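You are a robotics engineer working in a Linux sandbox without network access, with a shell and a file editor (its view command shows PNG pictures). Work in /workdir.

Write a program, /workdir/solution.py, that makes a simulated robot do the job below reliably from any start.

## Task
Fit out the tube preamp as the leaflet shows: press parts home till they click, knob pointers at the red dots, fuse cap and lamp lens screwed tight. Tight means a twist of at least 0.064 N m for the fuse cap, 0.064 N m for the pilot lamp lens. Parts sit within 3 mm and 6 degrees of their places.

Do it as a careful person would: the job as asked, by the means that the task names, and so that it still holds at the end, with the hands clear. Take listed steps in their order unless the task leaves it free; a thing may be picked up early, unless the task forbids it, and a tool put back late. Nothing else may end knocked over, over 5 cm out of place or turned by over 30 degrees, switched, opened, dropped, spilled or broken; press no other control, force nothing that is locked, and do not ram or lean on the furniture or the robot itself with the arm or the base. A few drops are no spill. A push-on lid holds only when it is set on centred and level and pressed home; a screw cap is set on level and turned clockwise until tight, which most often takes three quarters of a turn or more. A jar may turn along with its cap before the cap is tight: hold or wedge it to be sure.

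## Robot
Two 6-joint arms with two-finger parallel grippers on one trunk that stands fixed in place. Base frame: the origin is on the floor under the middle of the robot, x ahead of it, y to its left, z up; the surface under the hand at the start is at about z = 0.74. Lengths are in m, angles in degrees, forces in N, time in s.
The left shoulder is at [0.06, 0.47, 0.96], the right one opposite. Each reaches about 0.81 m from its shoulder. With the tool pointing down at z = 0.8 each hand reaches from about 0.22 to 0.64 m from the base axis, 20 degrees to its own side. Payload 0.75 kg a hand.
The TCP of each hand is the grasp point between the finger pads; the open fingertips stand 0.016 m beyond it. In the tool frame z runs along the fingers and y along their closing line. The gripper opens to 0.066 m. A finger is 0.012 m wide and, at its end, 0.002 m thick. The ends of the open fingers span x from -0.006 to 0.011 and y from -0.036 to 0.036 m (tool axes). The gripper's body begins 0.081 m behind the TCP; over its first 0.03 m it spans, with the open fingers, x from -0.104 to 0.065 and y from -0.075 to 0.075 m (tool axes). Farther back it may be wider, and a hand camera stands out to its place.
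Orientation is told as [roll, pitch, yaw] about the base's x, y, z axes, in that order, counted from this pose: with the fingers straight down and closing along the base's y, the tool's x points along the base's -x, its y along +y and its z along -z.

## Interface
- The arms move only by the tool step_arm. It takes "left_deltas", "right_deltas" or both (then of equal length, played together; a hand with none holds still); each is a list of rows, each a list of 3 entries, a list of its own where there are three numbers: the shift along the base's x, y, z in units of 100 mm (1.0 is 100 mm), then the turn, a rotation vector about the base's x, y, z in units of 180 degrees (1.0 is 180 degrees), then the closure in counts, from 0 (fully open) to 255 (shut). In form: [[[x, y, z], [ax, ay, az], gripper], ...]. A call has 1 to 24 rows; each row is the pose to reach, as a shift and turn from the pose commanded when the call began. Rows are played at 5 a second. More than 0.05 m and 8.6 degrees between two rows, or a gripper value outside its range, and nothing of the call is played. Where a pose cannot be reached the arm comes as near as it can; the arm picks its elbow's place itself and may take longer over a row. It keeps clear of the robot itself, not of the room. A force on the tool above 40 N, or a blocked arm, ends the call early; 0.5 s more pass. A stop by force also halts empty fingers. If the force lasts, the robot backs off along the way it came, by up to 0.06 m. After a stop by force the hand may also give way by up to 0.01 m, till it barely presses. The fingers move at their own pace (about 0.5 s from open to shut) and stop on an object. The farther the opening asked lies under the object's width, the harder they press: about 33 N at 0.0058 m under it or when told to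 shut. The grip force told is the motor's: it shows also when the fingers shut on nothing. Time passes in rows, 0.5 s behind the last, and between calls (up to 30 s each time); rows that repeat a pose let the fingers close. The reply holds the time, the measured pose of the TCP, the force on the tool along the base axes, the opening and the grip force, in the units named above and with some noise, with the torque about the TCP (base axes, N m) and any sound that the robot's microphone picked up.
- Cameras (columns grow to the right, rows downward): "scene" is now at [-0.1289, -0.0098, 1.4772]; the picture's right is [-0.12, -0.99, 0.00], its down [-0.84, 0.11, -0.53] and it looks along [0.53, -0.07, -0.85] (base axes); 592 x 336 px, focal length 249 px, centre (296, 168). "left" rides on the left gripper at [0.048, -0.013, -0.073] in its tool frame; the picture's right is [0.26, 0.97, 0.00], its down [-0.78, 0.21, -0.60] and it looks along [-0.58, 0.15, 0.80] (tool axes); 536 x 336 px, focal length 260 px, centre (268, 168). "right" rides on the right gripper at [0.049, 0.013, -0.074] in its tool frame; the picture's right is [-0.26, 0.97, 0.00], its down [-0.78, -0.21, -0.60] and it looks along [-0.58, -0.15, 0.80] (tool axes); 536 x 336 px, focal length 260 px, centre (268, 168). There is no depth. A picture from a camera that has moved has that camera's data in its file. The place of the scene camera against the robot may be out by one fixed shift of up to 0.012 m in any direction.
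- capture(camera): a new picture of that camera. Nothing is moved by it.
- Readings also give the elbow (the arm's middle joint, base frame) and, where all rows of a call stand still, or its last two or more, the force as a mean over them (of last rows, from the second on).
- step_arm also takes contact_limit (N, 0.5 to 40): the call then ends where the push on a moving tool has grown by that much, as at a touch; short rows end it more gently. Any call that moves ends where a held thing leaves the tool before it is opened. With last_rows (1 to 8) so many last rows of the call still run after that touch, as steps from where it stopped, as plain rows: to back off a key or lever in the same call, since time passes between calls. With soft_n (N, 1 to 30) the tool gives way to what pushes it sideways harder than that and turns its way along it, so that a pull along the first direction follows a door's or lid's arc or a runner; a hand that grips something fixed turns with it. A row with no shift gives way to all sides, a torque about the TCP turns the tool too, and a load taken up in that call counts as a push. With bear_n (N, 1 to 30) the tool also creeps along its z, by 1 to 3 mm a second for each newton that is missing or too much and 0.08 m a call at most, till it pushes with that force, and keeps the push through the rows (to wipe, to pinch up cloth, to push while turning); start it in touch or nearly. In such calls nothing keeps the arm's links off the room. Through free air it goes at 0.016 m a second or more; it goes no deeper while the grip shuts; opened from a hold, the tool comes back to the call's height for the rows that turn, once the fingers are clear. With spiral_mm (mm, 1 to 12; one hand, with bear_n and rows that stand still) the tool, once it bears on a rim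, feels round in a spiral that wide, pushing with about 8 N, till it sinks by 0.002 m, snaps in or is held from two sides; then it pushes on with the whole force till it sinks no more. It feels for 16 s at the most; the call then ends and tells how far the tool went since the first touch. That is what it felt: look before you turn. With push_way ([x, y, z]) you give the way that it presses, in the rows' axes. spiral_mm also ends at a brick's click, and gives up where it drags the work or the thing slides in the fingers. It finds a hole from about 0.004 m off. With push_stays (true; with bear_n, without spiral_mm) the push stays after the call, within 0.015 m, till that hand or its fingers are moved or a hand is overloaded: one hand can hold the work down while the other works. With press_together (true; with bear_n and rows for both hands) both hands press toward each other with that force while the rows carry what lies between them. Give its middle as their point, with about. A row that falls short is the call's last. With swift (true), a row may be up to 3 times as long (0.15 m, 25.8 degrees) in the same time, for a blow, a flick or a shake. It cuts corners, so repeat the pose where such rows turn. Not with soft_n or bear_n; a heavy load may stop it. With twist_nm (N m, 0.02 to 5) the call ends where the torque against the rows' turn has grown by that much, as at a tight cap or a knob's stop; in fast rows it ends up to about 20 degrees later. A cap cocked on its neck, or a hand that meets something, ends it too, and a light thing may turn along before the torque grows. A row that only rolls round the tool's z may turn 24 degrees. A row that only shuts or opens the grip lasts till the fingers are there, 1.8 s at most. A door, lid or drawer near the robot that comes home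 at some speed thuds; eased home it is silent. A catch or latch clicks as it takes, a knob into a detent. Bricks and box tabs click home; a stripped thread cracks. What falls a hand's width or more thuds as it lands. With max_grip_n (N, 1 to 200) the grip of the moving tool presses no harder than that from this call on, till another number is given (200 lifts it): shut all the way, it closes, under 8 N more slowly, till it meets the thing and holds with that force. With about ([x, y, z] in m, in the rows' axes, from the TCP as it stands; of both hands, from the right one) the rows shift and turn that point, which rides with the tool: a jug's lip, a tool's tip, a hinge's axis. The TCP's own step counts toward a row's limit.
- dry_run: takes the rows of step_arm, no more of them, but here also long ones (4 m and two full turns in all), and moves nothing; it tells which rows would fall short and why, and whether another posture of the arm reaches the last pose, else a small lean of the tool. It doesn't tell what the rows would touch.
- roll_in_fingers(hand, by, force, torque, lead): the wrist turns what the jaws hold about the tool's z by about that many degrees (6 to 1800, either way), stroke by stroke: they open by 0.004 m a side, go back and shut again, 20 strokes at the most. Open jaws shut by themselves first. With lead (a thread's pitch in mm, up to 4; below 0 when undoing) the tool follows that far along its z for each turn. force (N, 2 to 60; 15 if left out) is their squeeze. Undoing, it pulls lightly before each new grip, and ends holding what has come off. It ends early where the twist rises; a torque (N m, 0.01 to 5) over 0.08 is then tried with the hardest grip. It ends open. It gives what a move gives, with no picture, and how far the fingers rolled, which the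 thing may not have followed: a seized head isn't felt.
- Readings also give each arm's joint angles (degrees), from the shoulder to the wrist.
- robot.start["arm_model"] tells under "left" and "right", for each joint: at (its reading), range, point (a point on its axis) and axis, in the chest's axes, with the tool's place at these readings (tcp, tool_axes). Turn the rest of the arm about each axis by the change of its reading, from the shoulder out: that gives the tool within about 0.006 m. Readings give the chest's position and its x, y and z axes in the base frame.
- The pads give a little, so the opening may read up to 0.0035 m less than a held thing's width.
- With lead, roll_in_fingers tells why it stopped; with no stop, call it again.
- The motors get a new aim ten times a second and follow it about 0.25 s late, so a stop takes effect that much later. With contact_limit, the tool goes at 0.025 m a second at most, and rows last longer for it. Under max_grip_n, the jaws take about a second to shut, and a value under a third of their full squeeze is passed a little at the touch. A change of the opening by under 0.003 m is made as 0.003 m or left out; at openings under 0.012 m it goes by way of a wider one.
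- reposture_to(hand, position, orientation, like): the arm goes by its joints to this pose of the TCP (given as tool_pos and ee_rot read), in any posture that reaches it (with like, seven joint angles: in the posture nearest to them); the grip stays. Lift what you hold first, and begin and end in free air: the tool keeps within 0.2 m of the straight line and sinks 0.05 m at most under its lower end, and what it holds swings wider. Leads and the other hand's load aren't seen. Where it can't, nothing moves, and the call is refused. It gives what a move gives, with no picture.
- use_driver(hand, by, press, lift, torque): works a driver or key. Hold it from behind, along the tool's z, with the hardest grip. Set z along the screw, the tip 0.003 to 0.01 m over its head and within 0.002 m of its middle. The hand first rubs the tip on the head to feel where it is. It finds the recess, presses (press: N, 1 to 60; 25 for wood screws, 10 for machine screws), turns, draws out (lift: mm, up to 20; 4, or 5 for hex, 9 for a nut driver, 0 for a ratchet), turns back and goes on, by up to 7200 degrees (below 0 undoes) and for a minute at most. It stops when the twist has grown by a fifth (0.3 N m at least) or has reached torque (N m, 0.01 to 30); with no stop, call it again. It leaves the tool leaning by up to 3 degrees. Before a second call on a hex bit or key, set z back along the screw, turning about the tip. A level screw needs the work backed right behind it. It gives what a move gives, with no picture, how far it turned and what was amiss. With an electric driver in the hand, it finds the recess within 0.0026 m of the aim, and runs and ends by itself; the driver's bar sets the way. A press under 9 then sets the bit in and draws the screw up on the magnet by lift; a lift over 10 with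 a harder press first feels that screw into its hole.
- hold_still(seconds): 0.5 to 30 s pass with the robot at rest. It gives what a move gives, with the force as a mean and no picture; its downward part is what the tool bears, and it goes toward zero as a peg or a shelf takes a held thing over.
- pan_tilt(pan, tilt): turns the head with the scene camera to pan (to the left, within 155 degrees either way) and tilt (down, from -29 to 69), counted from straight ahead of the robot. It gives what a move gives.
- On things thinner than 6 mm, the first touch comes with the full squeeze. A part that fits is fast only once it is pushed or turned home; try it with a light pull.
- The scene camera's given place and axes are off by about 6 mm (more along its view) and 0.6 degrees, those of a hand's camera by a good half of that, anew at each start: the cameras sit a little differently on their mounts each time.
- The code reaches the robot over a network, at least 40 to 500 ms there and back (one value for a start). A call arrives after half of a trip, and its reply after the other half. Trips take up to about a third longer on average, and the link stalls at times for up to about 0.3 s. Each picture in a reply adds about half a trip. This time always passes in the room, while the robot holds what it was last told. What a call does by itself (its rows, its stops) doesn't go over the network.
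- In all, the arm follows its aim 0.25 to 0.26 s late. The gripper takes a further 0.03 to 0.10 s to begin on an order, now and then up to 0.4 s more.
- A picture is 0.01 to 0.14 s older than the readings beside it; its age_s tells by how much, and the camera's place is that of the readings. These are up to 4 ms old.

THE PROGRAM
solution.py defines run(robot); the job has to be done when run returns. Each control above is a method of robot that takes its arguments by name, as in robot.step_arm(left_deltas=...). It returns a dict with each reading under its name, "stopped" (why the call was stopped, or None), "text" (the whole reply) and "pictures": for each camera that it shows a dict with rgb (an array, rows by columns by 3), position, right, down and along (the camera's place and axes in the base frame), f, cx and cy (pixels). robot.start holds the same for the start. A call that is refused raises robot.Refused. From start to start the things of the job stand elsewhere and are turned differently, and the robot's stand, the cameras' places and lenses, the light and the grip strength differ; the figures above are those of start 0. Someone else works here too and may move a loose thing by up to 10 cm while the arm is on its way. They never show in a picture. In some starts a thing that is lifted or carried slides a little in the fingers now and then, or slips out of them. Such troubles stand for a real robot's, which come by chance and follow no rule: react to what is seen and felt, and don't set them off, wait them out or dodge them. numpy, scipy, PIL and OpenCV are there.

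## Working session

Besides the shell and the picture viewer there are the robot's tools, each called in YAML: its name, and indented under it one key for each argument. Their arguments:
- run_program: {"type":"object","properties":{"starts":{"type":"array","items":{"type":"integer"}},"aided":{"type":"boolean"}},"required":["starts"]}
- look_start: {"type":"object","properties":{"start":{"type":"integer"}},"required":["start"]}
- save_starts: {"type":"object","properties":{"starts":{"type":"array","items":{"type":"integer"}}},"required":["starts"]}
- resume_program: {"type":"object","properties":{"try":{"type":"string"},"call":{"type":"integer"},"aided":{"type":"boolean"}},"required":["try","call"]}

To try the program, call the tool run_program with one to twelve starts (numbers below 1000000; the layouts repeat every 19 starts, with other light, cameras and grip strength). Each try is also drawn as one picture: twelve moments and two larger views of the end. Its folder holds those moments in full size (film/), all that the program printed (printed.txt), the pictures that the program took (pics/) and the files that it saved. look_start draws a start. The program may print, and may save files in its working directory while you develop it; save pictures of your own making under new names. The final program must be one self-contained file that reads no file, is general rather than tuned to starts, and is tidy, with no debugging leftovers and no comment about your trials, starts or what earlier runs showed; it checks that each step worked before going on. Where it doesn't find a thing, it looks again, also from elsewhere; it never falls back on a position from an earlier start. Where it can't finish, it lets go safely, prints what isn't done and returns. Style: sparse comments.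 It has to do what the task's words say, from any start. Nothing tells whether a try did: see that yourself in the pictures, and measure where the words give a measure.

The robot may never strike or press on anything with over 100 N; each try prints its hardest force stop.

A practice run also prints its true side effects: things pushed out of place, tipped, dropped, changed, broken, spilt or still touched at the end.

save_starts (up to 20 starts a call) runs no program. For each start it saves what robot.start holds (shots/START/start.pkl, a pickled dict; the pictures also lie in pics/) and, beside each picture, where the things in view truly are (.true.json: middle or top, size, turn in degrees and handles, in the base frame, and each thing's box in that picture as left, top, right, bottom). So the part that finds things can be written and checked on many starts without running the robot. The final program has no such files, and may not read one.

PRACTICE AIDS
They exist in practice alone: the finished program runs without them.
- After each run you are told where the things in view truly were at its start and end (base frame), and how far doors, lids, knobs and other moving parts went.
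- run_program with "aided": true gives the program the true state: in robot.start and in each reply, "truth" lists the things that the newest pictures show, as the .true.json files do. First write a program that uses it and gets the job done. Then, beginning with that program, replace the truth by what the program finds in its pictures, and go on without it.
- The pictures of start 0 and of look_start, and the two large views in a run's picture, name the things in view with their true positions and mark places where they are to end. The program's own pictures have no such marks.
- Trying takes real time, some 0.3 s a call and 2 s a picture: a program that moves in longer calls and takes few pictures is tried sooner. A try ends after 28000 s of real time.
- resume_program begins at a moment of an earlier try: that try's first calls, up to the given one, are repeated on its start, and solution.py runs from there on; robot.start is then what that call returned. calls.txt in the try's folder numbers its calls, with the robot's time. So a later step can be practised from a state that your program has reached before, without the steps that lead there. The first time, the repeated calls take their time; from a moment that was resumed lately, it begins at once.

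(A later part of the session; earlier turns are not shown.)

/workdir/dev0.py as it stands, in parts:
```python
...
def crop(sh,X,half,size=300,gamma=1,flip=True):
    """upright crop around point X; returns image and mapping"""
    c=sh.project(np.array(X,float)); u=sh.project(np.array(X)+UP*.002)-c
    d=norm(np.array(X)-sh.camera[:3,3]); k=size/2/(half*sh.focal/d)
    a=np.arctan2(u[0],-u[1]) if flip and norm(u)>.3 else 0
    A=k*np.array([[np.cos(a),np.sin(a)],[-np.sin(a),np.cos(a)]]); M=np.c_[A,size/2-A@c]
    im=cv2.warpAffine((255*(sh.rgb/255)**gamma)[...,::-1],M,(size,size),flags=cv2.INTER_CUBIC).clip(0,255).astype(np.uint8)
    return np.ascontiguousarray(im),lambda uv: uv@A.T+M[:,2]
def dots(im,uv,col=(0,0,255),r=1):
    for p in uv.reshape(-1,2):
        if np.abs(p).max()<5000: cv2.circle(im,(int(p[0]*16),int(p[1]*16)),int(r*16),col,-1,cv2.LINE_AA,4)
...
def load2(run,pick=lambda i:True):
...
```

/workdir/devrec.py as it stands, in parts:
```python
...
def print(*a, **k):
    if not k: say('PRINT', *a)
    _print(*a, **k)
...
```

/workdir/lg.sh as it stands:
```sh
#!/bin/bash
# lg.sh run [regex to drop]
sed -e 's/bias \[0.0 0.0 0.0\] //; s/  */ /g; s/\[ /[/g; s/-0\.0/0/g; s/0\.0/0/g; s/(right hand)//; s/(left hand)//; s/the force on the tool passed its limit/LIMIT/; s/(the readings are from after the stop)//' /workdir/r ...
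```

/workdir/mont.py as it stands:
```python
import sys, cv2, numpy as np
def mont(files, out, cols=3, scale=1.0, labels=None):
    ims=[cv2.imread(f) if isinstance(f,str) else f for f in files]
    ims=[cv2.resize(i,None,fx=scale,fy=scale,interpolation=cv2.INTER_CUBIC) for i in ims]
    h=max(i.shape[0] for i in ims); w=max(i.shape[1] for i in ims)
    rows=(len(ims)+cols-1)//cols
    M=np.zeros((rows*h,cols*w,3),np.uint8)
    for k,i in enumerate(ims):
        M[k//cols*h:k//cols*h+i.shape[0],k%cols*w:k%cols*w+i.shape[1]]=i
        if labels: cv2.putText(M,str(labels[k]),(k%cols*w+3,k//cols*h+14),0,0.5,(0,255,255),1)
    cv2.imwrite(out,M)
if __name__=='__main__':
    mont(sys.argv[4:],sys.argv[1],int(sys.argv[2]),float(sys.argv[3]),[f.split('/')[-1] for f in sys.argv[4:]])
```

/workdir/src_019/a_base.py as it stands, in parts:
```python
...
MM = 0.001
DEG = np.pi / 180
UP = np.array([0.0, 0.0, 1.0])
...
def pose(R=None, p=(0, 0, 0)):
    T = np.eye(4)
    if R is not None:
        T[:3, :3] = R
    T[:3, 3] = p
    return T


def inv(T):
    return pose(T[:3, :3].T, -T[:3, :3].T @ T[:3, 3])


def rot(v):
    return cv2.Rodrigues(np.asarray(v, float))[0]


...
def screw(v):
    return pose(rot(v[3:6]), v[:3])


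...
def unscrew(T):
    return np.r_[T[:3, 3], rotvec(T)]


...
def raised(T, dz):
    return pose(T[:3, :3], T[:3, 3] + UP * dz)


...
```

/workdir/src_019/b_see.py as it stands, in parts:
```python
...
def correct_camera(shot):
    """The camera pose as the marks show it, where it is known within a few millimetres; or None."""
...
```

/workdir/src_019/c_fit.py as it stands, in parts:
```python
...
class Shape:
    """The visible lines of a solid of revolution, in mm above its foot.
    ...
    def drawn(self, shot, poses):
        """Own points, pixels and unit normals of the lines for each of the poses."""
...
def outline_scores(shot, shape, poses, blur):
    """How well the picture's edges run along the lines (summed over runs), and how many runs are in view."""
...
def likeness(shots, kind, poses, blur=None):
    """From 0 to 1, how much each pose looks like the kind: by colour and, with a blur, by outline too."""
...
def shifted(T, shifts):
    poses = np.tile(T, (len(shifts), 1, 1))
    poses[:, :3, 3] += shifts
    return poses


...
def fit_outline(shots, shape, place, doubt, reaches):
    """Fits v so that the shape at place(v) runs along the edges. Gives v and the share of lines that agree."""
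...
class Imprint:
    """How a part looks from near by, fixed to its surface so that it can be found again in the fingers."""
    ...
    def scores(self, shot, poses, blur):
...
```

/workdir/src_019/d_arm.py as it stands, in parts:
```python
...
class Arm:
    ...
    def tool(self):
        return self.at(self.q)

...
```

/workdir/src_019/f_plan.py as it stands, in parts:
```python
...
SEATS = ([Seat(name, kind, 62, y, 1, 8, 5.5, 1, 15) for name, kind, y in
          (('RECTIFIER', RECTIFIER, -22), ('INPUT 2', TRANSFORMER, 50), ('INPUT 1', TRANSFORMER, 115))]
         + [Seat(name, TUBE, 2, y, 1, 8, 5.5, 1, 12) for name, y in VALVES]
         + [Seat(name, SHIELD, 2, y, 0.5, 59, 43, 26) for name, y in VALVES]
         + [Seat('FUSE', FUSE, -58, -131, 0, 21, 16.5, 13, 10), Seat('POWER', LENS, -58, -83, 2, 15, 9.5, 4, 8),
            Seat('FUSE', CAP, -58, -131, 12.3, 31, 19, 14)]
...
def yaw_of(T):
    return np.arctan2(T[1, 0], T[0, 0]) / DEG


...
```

View /workdir/v/a.png

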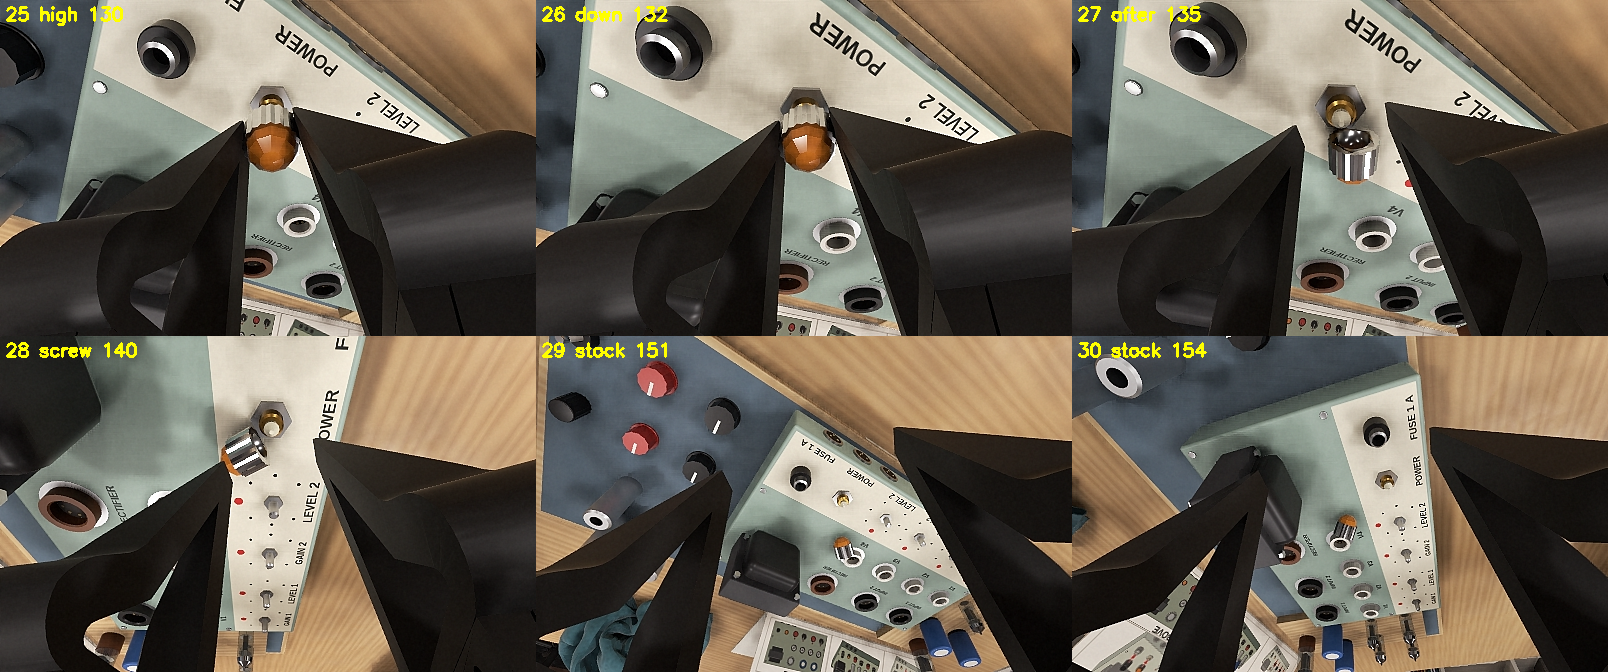

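```bash
cd /workdir && sleep 120; cat /tmp/ik1.txt; cat t11.py; cat t12.py | head -60
```

```text
from dev0 import *
import sys
st=pickle.load(open('shots/11/start.pkl','rb')); K={s:Chain(st,s) for s in('left','right')}
X=[];Y=[];Z=[]
for run in sorted(glob.glob('runs/%s*'%sys.argv[1])):
    L=pickle.load(open(run+'/log.pkl','rb')); last={}
    for l in L:
        p=last.get(l['side']); last[l['side']]=l
        A=l['aims']
        if len(A)<3 or np.ptp(A[:,2])>1e-9 or np.ptp(A[:,1])<.5*DEG or not l['tag'].endswith(('at','screw')): continue
        tgt=A[-1]-p['trim']-PLAY*l['drag']; tgt[2]=l['q0'][2]
        T=K[l['side']].forward(tgt); M=K[l['side']].forward(l['q']); e=(apply(M,PAD*2)-apply(T,PAD*2))/MM
        r=unit((T[:3,3]-K[l['side']].points[0])*[1,1,0]); t=np.cross(UP,r)
        Y.append([e@r,e@t,e[2],*((l['q']-tgt)/DEG)]); X.append([1,(A[0,2]-l['q0'][2])/DEG+.32,p['drag'][2],l['drag'][0],l['drag'][3],l['drag'][4],(tgt-l['q0'])[4]/DEG]); Z.append(l['q'][2]/DEG)
X,Y,Z=map(np.array,(X,Y,Z)); print(len(X),'cols: radial tang z | joints'); print('mean',Y.mean(0)); print('std ',Y.std(0))
b=np.linalg.lstsq(X,Y,rcond=None)[0]
for n,r in zip('const elbow-aim prevdrag base fore wrist wristmove'.split(),b): print('%-10s'%n,r)
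R=Y-X@b; print('res ',R.std(0)); 
for lo,hi in((0,45),(45,65),(65,150)): m=(Z>lo)&(Z<hi); print(lo,m.sum(),Y[m].std(0)[:3],R[m].std(0)[:3],R[m].mean(0)[:3])
from dev0 import *
st=pickle.load(open('shots/11/start.pkl','rb')); K={s:Chain(st,s) for s in('left','right')}
R=[]
for run in sorted(glob.glob('runs/01[5-9]*')):
    try: L=pickle.load(open(run+'/log.pkl','rb'))
    except Exception: continue
    for l in L:
        A=l['aims']
        if len(A)<3 or len(A)>24 or any(k in l['tag'] for k in('down','press','after','shut','set')) or ('screw' in l['tag'] and l['w']<.023) or np.ptp(A[:,2])<1e-9: continue
        if np.abs(A[-1]-A[-2]).max()<1e-9: continue
        s=l['side']; T,J=K[s].forward(A[-1],True); r=unit((T[:3,3]-K[s].points[0])*[1,1,0]); Jp=np.array([r,np.cross(UP,r),UP])@J[:3]
        R.append(dict(run=run,side=s,d=(A[-1]-l['q'])/DEG,step=(A[-1]-A[-2])/DEG,step2=(A[-1]-A[-3])/DEG,J=Jp*DEG/MM,q=l['q']/DEG,tag=l['tag']))
d=np.array([r['d'] for r in R]); s=np.array([r['step'] for r in R]); s2=np.array([r['step2'] for r in R]); J=np.array([r['J'] for r in R]); q=np.array([r['q'] for r in R])
print(len(R))
same=np.sign(s)==np.sign(s2)
for lo,hi in((0,.1),(.1,.2),(.2,.4),(.4,.8),(.8,99)):
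    o='%.1f-%.1f '%(lo,hi)
    for j in range(6):
        m=(np.abs(s[:,j])>=lo)&(np.abs(s[:,j])<hi)&same[:,j]; x=np.c_[np.ones(m.sum()),np.sign(s[m,j])]; b=np.linalg.lstsq(x,d[m,j],rcond=None)[0]
        o+='| %3d %.2f %.2f s%.2f '%(m.sum(),*b,(d[m,j]-x@b).std())
    print(o)
for th in (0,.1,.2,.3,.5):
    m=(np.abs(s[:,[1,2,4]])>th).all(1)&same[:,[1,2,4]].all(1)
    e=np.zeros((m.sum(),6))
    for j in range(6):
        x=np.c_[np.ones(m.sum()),np.sign(s[m,j])]; e[:,j]=d[m,j]-x@np.linalg.lstsq(x,d[m,j],rcond=None)[0]
    p=np.einsum('nij,nj->ni',J[m],e); print(th,m.sum(),'tcp',p.std(0),'joints',e.std(0))
```

```bash
cd /workdir && sleep 30; cat /tmp/ik1.txt; python3 t12.py; python3 t11.py 019
```

```text
987 base [0.07 0.25 0.32 0.12 0.26 0.17]
1.151 w 0.07 lam 0.012 tp 0.0005 tr 0.0061 N 30 hold 0 [0.07 0.25 0.3  0.12 0.25 0.17]
1.153 w 0.16 lam 0.025 tp 0.0006 tr 0.0111 N 30 hold 5 [0.07 0.25 0.3  0.12 0.25 0.17]
1.153 w 0.09 lam 0.016 tp 0.0005 tr 0.0052 N 1 hold 5 [0.07 0.25 0.3  0.12 0.25 0.17]
1.154 w 0.10 lam 0.017 tp 0.0003 tr 0.0063 N 30 hold 5 [0.07 0.25 0.3  0.12 0.25 0.17]
1.154 w 0.11 lam 0.016 tp 0.0004 tr 0.0132 N 5 hold 0 [0.07 0.25 0.3  0.12 0.25 0.17]
1.154 w 0.07 lam 0.011 tp 0.0006 tr 0.0060 N 10 hold 5 [0.07 0.25 0.31 0.12 0.25 0.17]
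1.154 w 0.11 lam 0.018 tp 0.0004 tr 0.0054 N 2 hold 0 [0.07 0.25 0.3  0.12 0.25 0.17]
1.154 w 0.21 lam 0.025 tp 0.0007 tr 0.0109 N 2 hold 5 [0.07 0.25 0.3  0.12 0.25 0.17]
1.154 w 0.10 lam 0.019 tp 0.0005 tr 0.0056 N 2 hold 0 [0.07 0.25 0.3  0.12 0.25 0.17]
1.155 w 0.10 lam 0.015 tp 0.0008 tr 0.0113 N 2 hold 5 [0.07 0.25 0.31 0.12 0.25 0.17]
4879
906
0.0-0.1 | 503 0.00 0.07 s0.12 | 264 -1.26 0.81 s0.37 | 264 -0.44 0.28 s0.30 | 700 0.02 0.04 s0.14 | 261 -0.06 0.08 s0.22 | 379 0.02 0.04 s0.22 
0.1-0.2 | 211 -0.03 0.17 s0.10 | 242 -1.32 0.80 s0.32 | 229 -0.40 0.26 s0.46 |  24 0.07 0.19 s0.20 | 194 -0.05 0.14 s0.29 |  83 -0.05 0.11 s0.23 
0.2-0.4 | 172 -0.01 0.17 s0.13 | 207 -1.17 0.73 s0.42 | 178 -0.46 0.27 s0.64 |  34 0.03 0.21 s0.23 | 290 -0.06 0.20 s0.36 |  83 0.04 0.10 s0.22 
0.4-0.8 |  11 0.06 0.17 s0.13 | 150 -0.84 0.57 s0.23 | 189 -0.41 0.51 s0.46 | 143 0.05 0.28 s0.21 | 117 -0.04 0.26 s0.35 | 258 -0.01 0.25 s0.21 
0.8-99.0 |   0 0.00 0.00 snan |  40 -1.31 1.20 s0.37 |  44 -0.96 0.60 s0.64 |   0 0.00 0.00 snan |  42 0.17 0.50 s0.42 |  98 -0.13 0.13 s0.15 
0 899 tcp [1.07 1.09 3.39] joints [0.13 0.4  0.51 0.18 0.34 0.24]
0.1 376 tcp [0.97 1.04 2.76] joints [0.12 0.41 0.52 0.17 0.35 0.2 ]
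0.2 153 tcp [0.96 0.98 2.52] joints [0.12 0.42 0.6  0.13 0.4  0.18]
0.3 81 tcp [0.92 0.89 1.86] joints [0.11 0.33 0.6  0.12 0.41 0.19]
0.5 40 tcp [0.52 0.75 0.68] joints [0.08 0.35 0.65 0.11 0.43 0.16]
44 cols: radial tang z | joints
mean [ 0.35 -0.26  0.61 -0.01 -0.11  0.07 -0.01 -0.11 -0.04]
std  [1.94 0.72 2.73 0.1  0.27 0.29 0.15 0.32 0.22]
const      [ 0.03 -0.28  0.74 -0.03 -0.13  0.1  -0.   -0.05 -0.06]
elbow-aim  [-3.98 -0.24 -3.45 -0.07  0.04  0.62  0.04  0.1  -0.17]
prevdrag   [ 0.24 -0.12  0.73  0.01 -0.09  0.03 -0.02 -0.07 -0.  ]
base       [ 0.17 -0.2   0.49  0.04 -0.04 -0.01 -0.06  0.    0.1 ]
fore       [-0.2  -0.14 -0.34 -0.    0.03  0.03  0.04 -0.01 -0.  ]
wrist      [-0.03  0.28 -0.74  0.03  0.13 -0.1   0.    0.05  0.06]
wristmove  [ 0.   -0.1   0.3  -0.01 -0.04  0.02  0.    0.   -0.01]
res  [1.39 0.68 2.35 0.08 0.25 0.19 0.12 0.31 0.18]
0 4 [1.84 0.93 5.34] [1.43 0.8  4.73] [ 0.3  -0.01  1.07]
45 12 [2.18 0.55 3.1 ] [1.25 0.52 2.29] [-0.46  0.01 -0.79]
65 28 [1.79 0.75 1.85] [1.39 0.71 1.66] [ 0.16 -0.    0.19]
numpy/_core/_methods.py:222: RuntimeWarning: Degrees of freedom <= 0 for slice
  ret = _var(a, axis=axis, dtype=dtype, out=out, ddof=ddof,
numpy/_core/_methods.py:180: RuntimeWarning: invalid value encountered in divide
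  arrmean = um.true_divide(arrmean, div, out=arrmean,
numpy/_core/_methods.py:214: RuntimeWarning: invalid value encountered in scalar divide
  ret = ret.dtype.type(ret / rcount)
```

```bash
cd /workdir && for r in 019_start1{1,2,3,4,5,6,7,8}; do echo "== $r"; ./lg.sh $r "stock|locate|grasp error|from|wall|width|stroke|start |:shut|move|:high" 150 | grep -Ev "fuse FUSE|push |touch|goal" | cut -d' ' -f2- | sed 's/ F \[.*\]$//; s/bias.*\] |/|/' | cut -c1-135; done | head -210
```

```text
== 019_start11
182 lens POWER:down lowered [1.3 1.4 5.2] tilt 0.7
182 lens POWER:down entered [1.0 1.5 4.9]
185 lens POWER:after inspect 0.74 [0 0 2.9 0.1 0.3 0] 
185 lens POWER:screw heading 107 tilt 8
480 lens POWER:screw PRINT GAVE UP the lamp lens does not come tight
== 019_start12
210 cap FUSE:down lowered [0 0.4 2.4] tilt 0.3
210 cap FUSE:down entered [0 0.5 2.3]
213 cap FUSE:after inspect 0.81 [-0.3 0.2 2.6 0.1 -0.3 0] | err [0.1 0.3 -0.1] yaw 29 tilt 0
213 cap FUSE:screw heading 107 tilt 0
517 cap FUSE:screw PRINT GAVE UP the fuse cap does not come tight
== 019_start13
306 knob GAIN1: relay right [-50 -213 -27] h50 t4 [-185 -50 -39] h50 t4
331 knob GAIN1:down lowered [0.4 0.5 4.7] tilt 0.2
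364 knob GAIN1:down lowered [2.8 -2.6 11.5] tilt 1.3
365 knob GAIN1:down nudged [2.8 -2.7 9.5]
371 knob GAIN1:down lowered [1.0 -1.0 5.6] tilt 0.4
371 knob GAIN1:down entered [0.8 -1.4 3.2]
377 knob GAIN1:down >> heard: snap
379 knob GAIN1:after inspect 0.84 [-0.1 0.1 -0.6 0.1 0.3 -4.5] | err [0 0.1 -0.1] yaw -5 tilt 0
382 knob GAIN1:after DONE latched True sits True
391 knob LEVEL1: relay right [-49 -275 -27] h50 t0 [-185 -50 -39] h51 t0
416 knob LEVEL1:down lowered [0.6 0.1 3.5] tilt 0
447 knob LEVEL1:down lowered [0.1 -0.2 2.5] tilt 0.2
447 knob LEVEL1:down entered [0.1 -0.4 0.5]
450 knob LEVEL1:down >> heard: snap
452 knob LEVEL1:after inspect 0.74 [0.1 -0.2 -1.2 0.3 0.1 0.1] | err [0.1 -0.3 -0.7] yaw 0 tilt 0
455 knob LEVEL1:after DONE latched True sits True
== 019_start14
132 lens POWER:down lowered [3.0 2.8 5.5] tilt 1.4
132 lens POWER:down entered [3.3 3.1 5.7]
135 lens POWER:after inspect 0.74 [-0.2 0.4 2.7 -0.5 0 0] 
135 lens POWER:screw heading 108 tilt 4
146 lens POWER:screw PRINT POWER: a lamp lens was not between the fingers
== 019_start15
131 recti RECTIF:down lowered [-0.7 0.5 4.3] tilt 0.3
131 recti RECTIF:down entered [-1.0 0.1 2.4]
136 recti RECTIF:down >> heard: snap
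138 recti RECTIF:after inspect 0.86 [-0.5 0.6 -0.2 0.5 0.2 0] | err [-0.7 0.1 -0.2] yaw -0 tilt 0
142 recti RECTIF:after DONE latched True sits True
165 trans INPUT2:down lowered [0.3 -1.0 4.0] tilt 0.4
165 trans INPUT2:down entered [0 -0.8 2.1]
170 trans INPUT2:down >> heard: snap
172 trans INPUT2:after inspect 0.81 [-1.0 -0.1 0.8 0 0.4 0] | err [-0.9 -0.2 0.3] yaw -0 tilt 0
176 trans INPUT2:after DONE latched True sits True
204 tube V4:down lowered [0.3 -0.8 4.1] tilt 0.7
204 tube V4:down entered [0 -0.8 2.2]
209 tube V4:down >> heard: snap
211 tube V4:after inspect 0.85 [0.1 0.3 0.3 0.1 0.4 0] | err [0 0.2 0.3] yaw -31 tilt 0
215 tube V4:after DONE latched True sits True
298 shiel V4:down lowered [2.0 0.7 4.8] tilt 0.3
334 shiel V4:down lowered [2.0 -0.7 0.8] tilt 0.7
334 shiel V4:down entered [1.9 -0.5 24.5]
337 shiel V4:after inspect 0.71 [-0.3 0.6 1.3 0.2 0.4 0] | err [-0.5 0.5 0.3] yaw 52 tilt 0
350 shiel V4:press >> heard: snap
350 shiel V4:press pressed [1.7 -1.0 -0.5] [11.7 -9.9 24.5]
355 shiel V4:after inspect 0.70 [-0.4 0.5 1.9 -0.3 -0.2 0] | err [-0.9 0.6 1.9] yaw 52 tilt 0
355 shiel V4:after DONE latched True sits True
== 019_start16
198 tube V4:down lowered [0.8 -1.2 3.5] tilt 0.7
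198 tube V4:down entered [0.4 -1.4 1.5]
202 tube V4:down >> heard: snap
205 tube V4:after inspect 0.88 [0.2 0 -0.1 0 0.4 0] | err [0.4 -0.1 -0.1] yaw -23 tilt 0
208 tube V4:after DONE latched True sits True
222 shiel V4: relay right [87 -276 -6] h40 t8 [-186 -51 -18] h59 t8
245 shiel V4:down lowered [1.7 0 4.2] tilt 0.4
276 shiel V4:down lowered [-0.3 0.8 -2.9] tilt 0.3
276 shiel V4:down entered [-0.2 0.7 20.7]
279 shiel V4:after inspect 0.68 [-0.3 0 1.4 -0.1 0.4 0] | err [-0.1 0.1 0.4] yaw 26 tilt 0
290 shiel V4:press >> heard: snap
290 shiel V4:press pressed [1.9 -0.5 -0.2] [-10.5 10.3 15.5]
295 shiel V4:after inspect 0.63 [-0.3 0.3 -0.1 0.5 0.4 0] | err [0 0.1 -0.1] yaw 26 tilt 0
295 shiel V4:after DONE latched True sits True
319 knob GAIN2:down lowered [0.3 0.2 2.5] tilt 0.5
319 knob GAIN2:down entered [0.1 0.5 0.9]
323 knob GAIN2:down >> heard: snap
326 knob GAIN2:after inspect 0.84 [-0.2 -0.3 -0.2 -0.1 0 -0.6] | err [-0.2 -0.3 0.3] yaw 0 tilt 0
328 knob GAIN2:after DONE latched True sits True
== 019_start17
181 cap FUSE:down lowered [-0.2 0.1 2.7] tilt 0.4
181 cap FUSE:down entered [-0.2 -0.5 3.1]
184 cap FUSE:after inspect 0.86 [-0.7 -0.5 3.1 0 0.1 0] 
184 cap FUSE:screw heading 102 tilt 0
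314 cap FUSE:screw inspect 0.62 [-0.4 0.6 0.3 -0.5 0 0] 
316 cap FUSE:screw DONE latched False sits True
== 019_start18
175 knob LEVEL2:down lowered [1.5 2.3 10.7] tilt 1.0
176 knob LEVEL2:down nudged [0.6 1.0 4.2]
176 knob LEVEL2:down entered [0.9 0.9 4.0]
179 knob LEVEL2:down >> heard: snap
181 knob LEVEL2:after inspect 0.74 [0.2 0.1 -0.7 0.2 0 -3.7] | err [0.7 -1.1 -0.2] yaw -4 tilt 0
183 knob LEVEL2:after DONE latched True sits True
203 tube V3:down lowered [0.8 -0.4 2.7] tilt 0.5
203 tube V3:down entered [0.8 -0.6 0.8]
206 tube V3:down >> heard: snap
208 tube V3:after inspect 0.88 [0.1 -0.1 0 0.1 0.2 0] | err [-0.3 -0.1 0] yaw -19 tilt 0
211 tube V3:after DONE latched True sits True
```

```bash
cd /workdir && ./lg.sh 019_start13 "stock" 190 | grep "GAIN1" | sed -n 14,40p | cut -d' ' -f3-; echo; ./lg.sh 019_start18 "stock" 190 | grep "LEVEL2" | cut -d' ' -f3-
```

```text
knob GAIN1:at locate 0.35 0.77 [0 0.1 -0.2] yaw 1 | err [-0.7 0.7 1.4] yaw 1 tilt 0
knob GAIN1:at grasp error [1.3 -2.4 1.4]
knob GAIN1:at locate 0.34 0.83 [0 0 0.4] yaw 0 | err [-0.7 0.7 1.8] yaw 1 tilt 0
knob GAIN1:at grasp error [-0.3 -0.8 0.1]
knob GAIN1:shut width 26.5
knob GAIN1:shut load 0.85 moved [0 0 0] tilt 0 yaw -1 bias [0 0 0] | err [-0.8 0.4 0.8] yaw 0 tilt 0
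knob GAIN1:high load 0.69 moved [0 0 0] tilt 0 yaw 1 bias [-0.4 -0.5 -0.1] | err [-0.1 0.3 1.4] yaw 0 tilt 0
knob GAIN1:down from [-1.0 2.3 20.9]
knob GAIN1:down lowered [2.8 -2.6 11.5] tilt 1.3 F [-12.0 8.6 14.2]
knob GAIN1:down nudged [2.8 -2.7 9.5] F [-5.7 3.8 7.4]
knob GAIN1:high load 0.50 moved [0 0 0] tilt 1 yaw -0 bias [-0.2 -0.4 0.1] | err [0.3 -0.4 0.1] yaw -4 tilt 10
knob GAIN1:down from [2.4 -3.4 24.6]
knob GAIN1:down lowered [1.0 -1.0 5.6] tilt 0.4 F [-5.9 4.6 9.5]
knob GAIN1:down load 0.53 moved [0 0 0] tilt 0 yaw -0 bias [-0.3 -0.2 -0.3] | err [-0.1 -0.4 -0.3] yaw -4 tilt 11
knob GAIN1:down entered [0.8 -1.4 3.2] F [-5.9 4.6 9.5]
knob GAIN1:down push 8 [-60.9 127.0 28.1] [1.8 -1.6 14.0]
knob GAIN1:down push 14 [-60.9 127.1 27.9] [2.1 -2.6 22.1]
knob GAIN1:down >> heard: snap
knob GAIN1:down push 19 [-61.6 128.5 22.3] [5.5 -4.2 23.1]
knob GAIN1:after inspect 0.84 [-0.1 0.1 -0.6 0.1 0.3 -4.5] | err [0 0.1 -0.1] yaw -5 tilt 0
knob GAIN1:after DONE latched True sits True

knob LEVEL2: wall 242
knob LEVEL2: move right [-50 -278 -27] h40 t20 [-64 -32 26] h41 t20
knob LEVEL2:pre locate 0.51 0.79 [-0.5 1.4 -0.5] yaw -0 | err [3.2 -0.4 0] yaw 0 tilt 0
knob LEVEL2:at locate 0.46 0.89 [-0.2 0 0.4] yaw 0 | err [3.0 -0.5 0.4] yaw 0 tilt 0
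knob LEVEL2:at grasp error [2.6 0.1 3.1]
knob LEVEL2:at locate 0.49 0.89 [-0.1 0 0.1] yaw 0 | err [2.9 -0.5 0.5] yaw 0 tilt 0
knob LEVEL2:at grasp error [1.7 0.5 2.4]
knob LEVEL2:shut width 22.7
knob LEVEL2:shut load 0.83 moved [0 0 0] tilt 0 yaw 1 | err [3.0 -0.7 0.6] yaw -1 tilt 0
knob LEVEL2:high load 0.75 moved [0 0 0] tilt 1 yaw -1 bias [0.5 0 0] | err [0.3 0.1 0] yaw -2 tilt 1
knob LEVEL2:down from [-1.2 -0.7 21.5]
knob LEVEL2:down lowered [1.5 2.3 10.7] tilt 1.0 F [-12.4 -15.2 10.5]
knob LEVEL2:down nudged [0.6 1.0 4.2] F [5.3 5.9 5.2]
knob LEVEL2:down load 0.70 moved [0 0 0] tilt 0 yaw -5 bias [0.6 0 -0.1] | err [0.4 0.8 -0.5] yaw -3 tilt 7
knob LEVEL2:down entered [0.9 0.9 4.0] F [5.3 5.9 5.2]
knob LEVEL2:down push 8 [-62.4 -30.3 27.3] [-1.1 -0.6 10.3]
knob LEVEL2:down >> heard: snap
knob LEVEL2:down push 14 [-62.7 -30.4 25.0] [11.1 11.9 20.8]
knob LEVEL2:after inspect 0.74 [0.2 0.1 -0.7 0.2 0 -3.7] | err [0.7 -1.1 -0.2] yaw -4 tilt 0
knob LEVEL2:after DONE latched True sits True
```

```bash
cd /workdir && cat > t14.py <<'E'
from dev0 import *
def seat_of(step):
    for s in SEATS:
        if s.kind.name.split()[-1][:5]+' '+s.name.replace(' ','')[:6]==step: yield s
def insp(shot,kind,seat):
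    fits=[]
    for lift in (0,3*MM,7*MM):
        T=raised(seat.pose,lift)
        v,share=fit_outline([shot],kind.bare,lambda v:T@screw(np.r_[v,0]),[MM,MM,2*MM,DEG,DEG],(5,3,2))
        fits.append((share,T@screw(np.r_[v,0])))
    share,T=max(fits,key=lambda f:f[0])
    return share,likeness([shot],kind,T[None])[0],likeness([shot],kind,T[None],1.5)[0],unscrew(inv(seat.pose)@T)/np.repeat([MM,DEG],3)
for run in sorted(glob.glob('runs/01[89]*')):
    S=load2(run[5:],lambda m:m['tag'] in('after','screw'))
    for s in S:
        seat=next(seat_of(s.step),None)
        if seat is None: continue
        c=correct_camera(s)
        if c is not None: s.camera=c
        a=insp(s,seat.kind,seat)
        print(run[-2:],s.k,'%-12s'%s.step,s.tag,c is not None,'share %.2f col %.2f like %.2f'%a[:3],a[3].round(1))
E
python3 t14.py
```

```text
11 28 fuse FUSE    after True share 0.71 col 0.37 like 0.42 [-0.4 -0.5  1.1  0.5 -0.2  0. ]
11 30 fuse FUSE    after True share 0.81 col 0.44 like 0.44 [ 0.2 -0.1 -0.   0.1 -0.   0. ]
11 37 lens POWER   after True share 0.74 col 0.21 like 0.31 [ 0.  -0.   2.9  0.1  0.3  0. ]
11 38 lens POWER   screw True share 0.74 col 0.29 like 0.32 [-0.   0.2  2.3  0.1  0.   0. ]
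12 32 fuse FUSE    after True share 0.62 col 0.38 like 0.41 [ 0.2  0.3 -0.8 -0.5 -0.   0. ]
12 34 fuse FUSE    after True share 0.71 col 0.40 like 0.41 [-0.5 -0.3  1.5  0.2  0.   0. ]
12 41 cap FUSE     after True share 0.81 col 0.14 like 0.26 [-0.3  0.2  2.6  0.1 -0.3  0. ]
12 42 cap FUSE     screw True share 0.81 col 0.18 like 0.30 [ 0.1 -0.3  2.6  0.5 -0.   0. ]
13 50 fuse FUSE    after True share 0.71 col 0.34 like 0.42 [-0.   0.4 -0.1  0.1  0.1  0. ]
13 52 fuse FUSE    after True share 0.71 col 0.42 like 0.43 [-0.3 -0.3  1.7  0.2 -0.1  0. ]
13 64 knob GAIN1   after True share 0.84 col 0.11 like 0.24 [-0.1  0.1 -0.6  0.1  0.3  0. ]
13 75 knob LEVEL1  after True share 0.74 col 0.18 like 0.31 [ 0.1 -0.2 -1.2  0.3  0.1  0. ]
14 27 lens POWER   after True share 0.74 col 0.05 like 0.10 [-0.2  0.4  2.7 -0.5  0.   0. ]
14 28 lens POWER   screw True share 0.63 col 0.14 like 0.22 [ 1.   0.1  0.2 -0.4  0.6  0. ]
14 64 fuse FUSE    after True share 0.81 col 0.31 like 0.41 [ 0.4 -0.3 -0.  -0.1 -0.2  0. ]
14 66 fuse FUSE    after True share 0.86 col 0.25 like 0.33 [ 0.5  0.2 -0.2  0.1  0.   0. ]
15 22 recti RECTIF after False share 0.86 col 0.51 like 0.44 [-0.5  0.6 -0.2  0.5  0.2  0. ]
15 28 trans INPUT2 after True share 0.81 col 0.56 like 0.58 [-1.  -0.1  0.8  0.   0.4  0. ]
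15 35 tube V4      after True share 0.85 col 0.18 like 0.27 [0.1 0.3 0.3 0.1 0.4 0. ]
15 54 shiel V4     after True share 0.71 col 0.37 like 0.46 [-0.3  0.6  1.3  0.2  0.4  0. ]
15 56 shiel V4     after False share 0.70 col 0.50 like 0.48 [-0.4  0.5  1.9 -0.3 -0.2  0. ]
16 29 fuse FUSE    after True share 0.71 col 0.36 like 0.41 [-0.5 -0.7  1.2  0.4 -0.   0. ]
16 31 fuse FUSE    after True share 0.71 col 0.38 like 0.40 [-0.3 -0.5  1.5  0.3 -0.3  0. ]
16 37 tube V4      after True share 0.88 col 0.22 like 0.32 [ 0.2 -0.  -0.1  0.   0.4  0. ]
16 47 shiel V4     after False share 0.68 col 0.34 like 0.43 [-0.3  0.   1.4 -0.1  0.4  0. ]
16 49 shiel V4     after False share 0.63 col 0.49 like 0.52 [-0.3  0.3 -0.1  0.5  0.4  0. ]
16 55 knob GAIN2   after True share 0.84 col 0.37 like 0.42 [-0.2 -0.3 -0.2 -0.1  0.   0. ]
17 26 fuse FUSE    after True share 0.81 col 0.34 like 0.38 [-0.2 -0.5  0.2  0.4  0.1  0. ]
17 28 fuse FUSE    after True share 0.71 col 0.28 like 0.34 [ 0.2  0.3 -0.5  0.  -0.1  0. ]
17 34 cap FUSE     after True share 0.86 col 0.13 like 0.26 [-0.7 -0.5  3.1 -0.   0.1  0. ]
17 35 cap FUSE     screw True share 0.86 col 0.20 like 0.32 [-0.  -0.9  3.4 -0.2 -0.1  0. ]
17 36 cap FUSE     screw False share 0.71 col 0.43 like 0.44 [-0.2  0.7  1.  -0.1  0.2  0. ]
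18 28 fuse FUSE    after True share 0.76 col 0.35 like 0.39 [-0.  -0.3  0.1  0.2 -0.3  0. ]
18 30 fuse FUSE    after True share 0.71 col 0.41 like 0.41 [-0.5 -0.4  1.9  0.2 -0.4  0. ]
18 37 knob LEVEL2  after True share 0.74 col 0.49 like 0.49 [ 0.2  0.1 -0.7  0.2 -0.   0. ]
18 43 tube V3      after True share 0.88 col 0.19 like 0.31 [ 0.1 -0.1  0.   0.1  0.2  0. ]
```

```bash
cd /workdir && cat > t15.py <<'E'
from dev0 import *
def seat_of(step):
    for s in SEATS:
        if s.kind.name.split()[-1][:5]+' '+s.name.replace(' ','')[:6]==step: yield s
for run in sorted(glob.glob('runs/01[9]*')):
    S=load2(run[5:],lambda m:m['tag'] in('after','shut','down','high'))
    imp=None
    for s in S:
        seat=next(seat_of(s.step),None)
        if seat is None: continue
        if s.tag=='shut': 
            imp=Imprint(s,seat.kind,s.tool@s.held); continue
        if s.held is not None: held=s.tool@s.held; continue
        if imp is None or s.tag!='after': continue
        c=correct_camera(s)
        if c is not None: s.camera=c
        out=[]
        for dx in ((0,0,0),(0,14,0),(0,-14,0),(14,0,0),(-14,0,0)):
            T=pose(rot(UP*yaw_of(held)*DEG),seat.pose[:3,3]+MM*np.array(dx))
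            sh=MM*np.mgrid[-1.5:1.6:.5,-1.5:1.6:.5,-1:4.1:.5].reshape(3,-1).T
            sc=imp.scores(s,shifted(T,sh),imp.FINE); out.append(sc.max())
            if not any(dx): best=sh[sc.argmax()]/MM
        print(run[-2:],s.k,'%-12s'%s.step,np.round(out,2),best); imp=None
E
python3 t15.py
```

```text
11 28 fuse FUSE    [0.31 0.79 0.2  0.22 0.23] [-0.5 -0.5  0. ]
11 37 lens POWER   [0.67 0.09 0.07 0.01 0.05] [0.  0.5 1.5]
12 32 fuse FUSE    [0.27 0.96 0.21 0.26 0.24] [-0.5  0.5  0.5]
12 41 cap FUSE     [ 0.59 -0.06 -0.06  0.1   0.18] [0.  0.5 2. ]
13 50 fuse FUSE    [0.21 0.58 0.26 0.07 0.26] [ 0.5  0.5 -1. ]
13 64 knob GAIN1   [ 0.63  0.21 -0.    0.06  0.1 ] [ 0.  -0.5 -0.5]
13 75 knob LEVEL1  [0.55 0.3  0.03 0.14 0.06] [ 0.  -0.5 -0.5]
14 27 lens POWER   [0.19 0.01 0.08 0.18 0.17] [-1.5  1.5  3. ]
14 64 fuse FUSE    [0.34 0.79 0.28 0.24 0.12] [0. 0. 2.]
15 22 recti RECTIF [0.55 0.09 0.05 0.07 0.07] [-1.   1.5  1. ]
15 28 trans INPUT2 [0.72 0.01 0.12 0.21 0.19] [-0.5  0.   1. ]
15 35 tube V4      [0.54 0.06 0.1  0.04 0.02] [ 0.  -0.5 -0.5]
15 54 shiel V4     [ 0.57 -0.    0.07  0.09 -0.01] [-0.5  0.   1.5]
16 29 fuse FUSE    [0.33 0.49 0.19 0.36 0.14] [ 0.  -0.5 -0.5]
16 37 tube V4      [0.59 0.1  0.02 0.07 0.07] [0.  0.  0.5]
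16 47 shiel V4     [ 0.62 -0.04  0.13  0.1   0.04] [-1.5  0.5  1.5]
16 55 knob GAIN2   [ 0.86  0.08  0.02 -0.01  0.08] [ 0.   0.5 -0.5]
17 26 fuse FUSE    [0.35 0.85 0.37 0.28 0.06] [0.  0.  1.5]
17 34 cap FUSE     [ 0.6  -0.06  0.04  0.04  0.12] [1.  0.5 2.5]
18 28 fuse FUSE    [0.32 0.   0.18 0.29 0.05] [-1.5  0.   2. ]
18 37 knob LEVEL2  [ 0.73 -0.01  0.17  0.02  0.04] [-0.5  0.   0. ]
18 43 tube V3      [ 0.53 -0.02  0.12  0.1   0.09] [ 0.5  0.  -1. ]
```

```bash
cd /workdir && cat > t16.py <<'E'
from dev0 import *
ims=[]; seat=SEATS[11]
TOP=Shape([(23,3.1,31,3.1)],[(31.9,3,'nf'),(25.7,3,'n')])
def test(s):
    P=shifted(seat.pose,MM*np.mgrid[-1.2:1.3:.4,-1.2:1.3:.4,-1:2.1:.5].reshape(3,-1).T)
    t,n=outline_scores(s,TOP,P,1.0); k=(t/(n+2)).argmax(); return (t/(n+2))[k],P[k]
for run in sorted(glob.glob('runs/01[9]*')):
    S=load2(run[5:],lambda m:(m['tag']=='after' and 'fuse F' in m['step']) or ('lens' in m['step'] and m['tag'] in('after','high','screw') ) or (m['tag']=='press' and 'fuse F' in m['step']))
    for s in S:
        c=correct_camera(s)
        if c is not None: s.camera=c
        sc,T=test(s)
        im,f=crop(s,seat.pose[:3,3]+UP*.024,.02,200); dots(im,f(TOP.drawn(s,T[None])[1]),r=.6); cv2.putText(im,'%s %s %.2f'%(run[-2:],s.tag,sc),(3,14),0,.5,(0,255,0),1); ims.append(im)
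while len(ims)%8: ims.append(0*ims[0])
cv2.imwrite('v/a.png',np.vstack([np.hstack(ims[i:i+8]) for i in range(0,len(ims),8)]))
E
python3 t16.py
```

```text
(no output)
```

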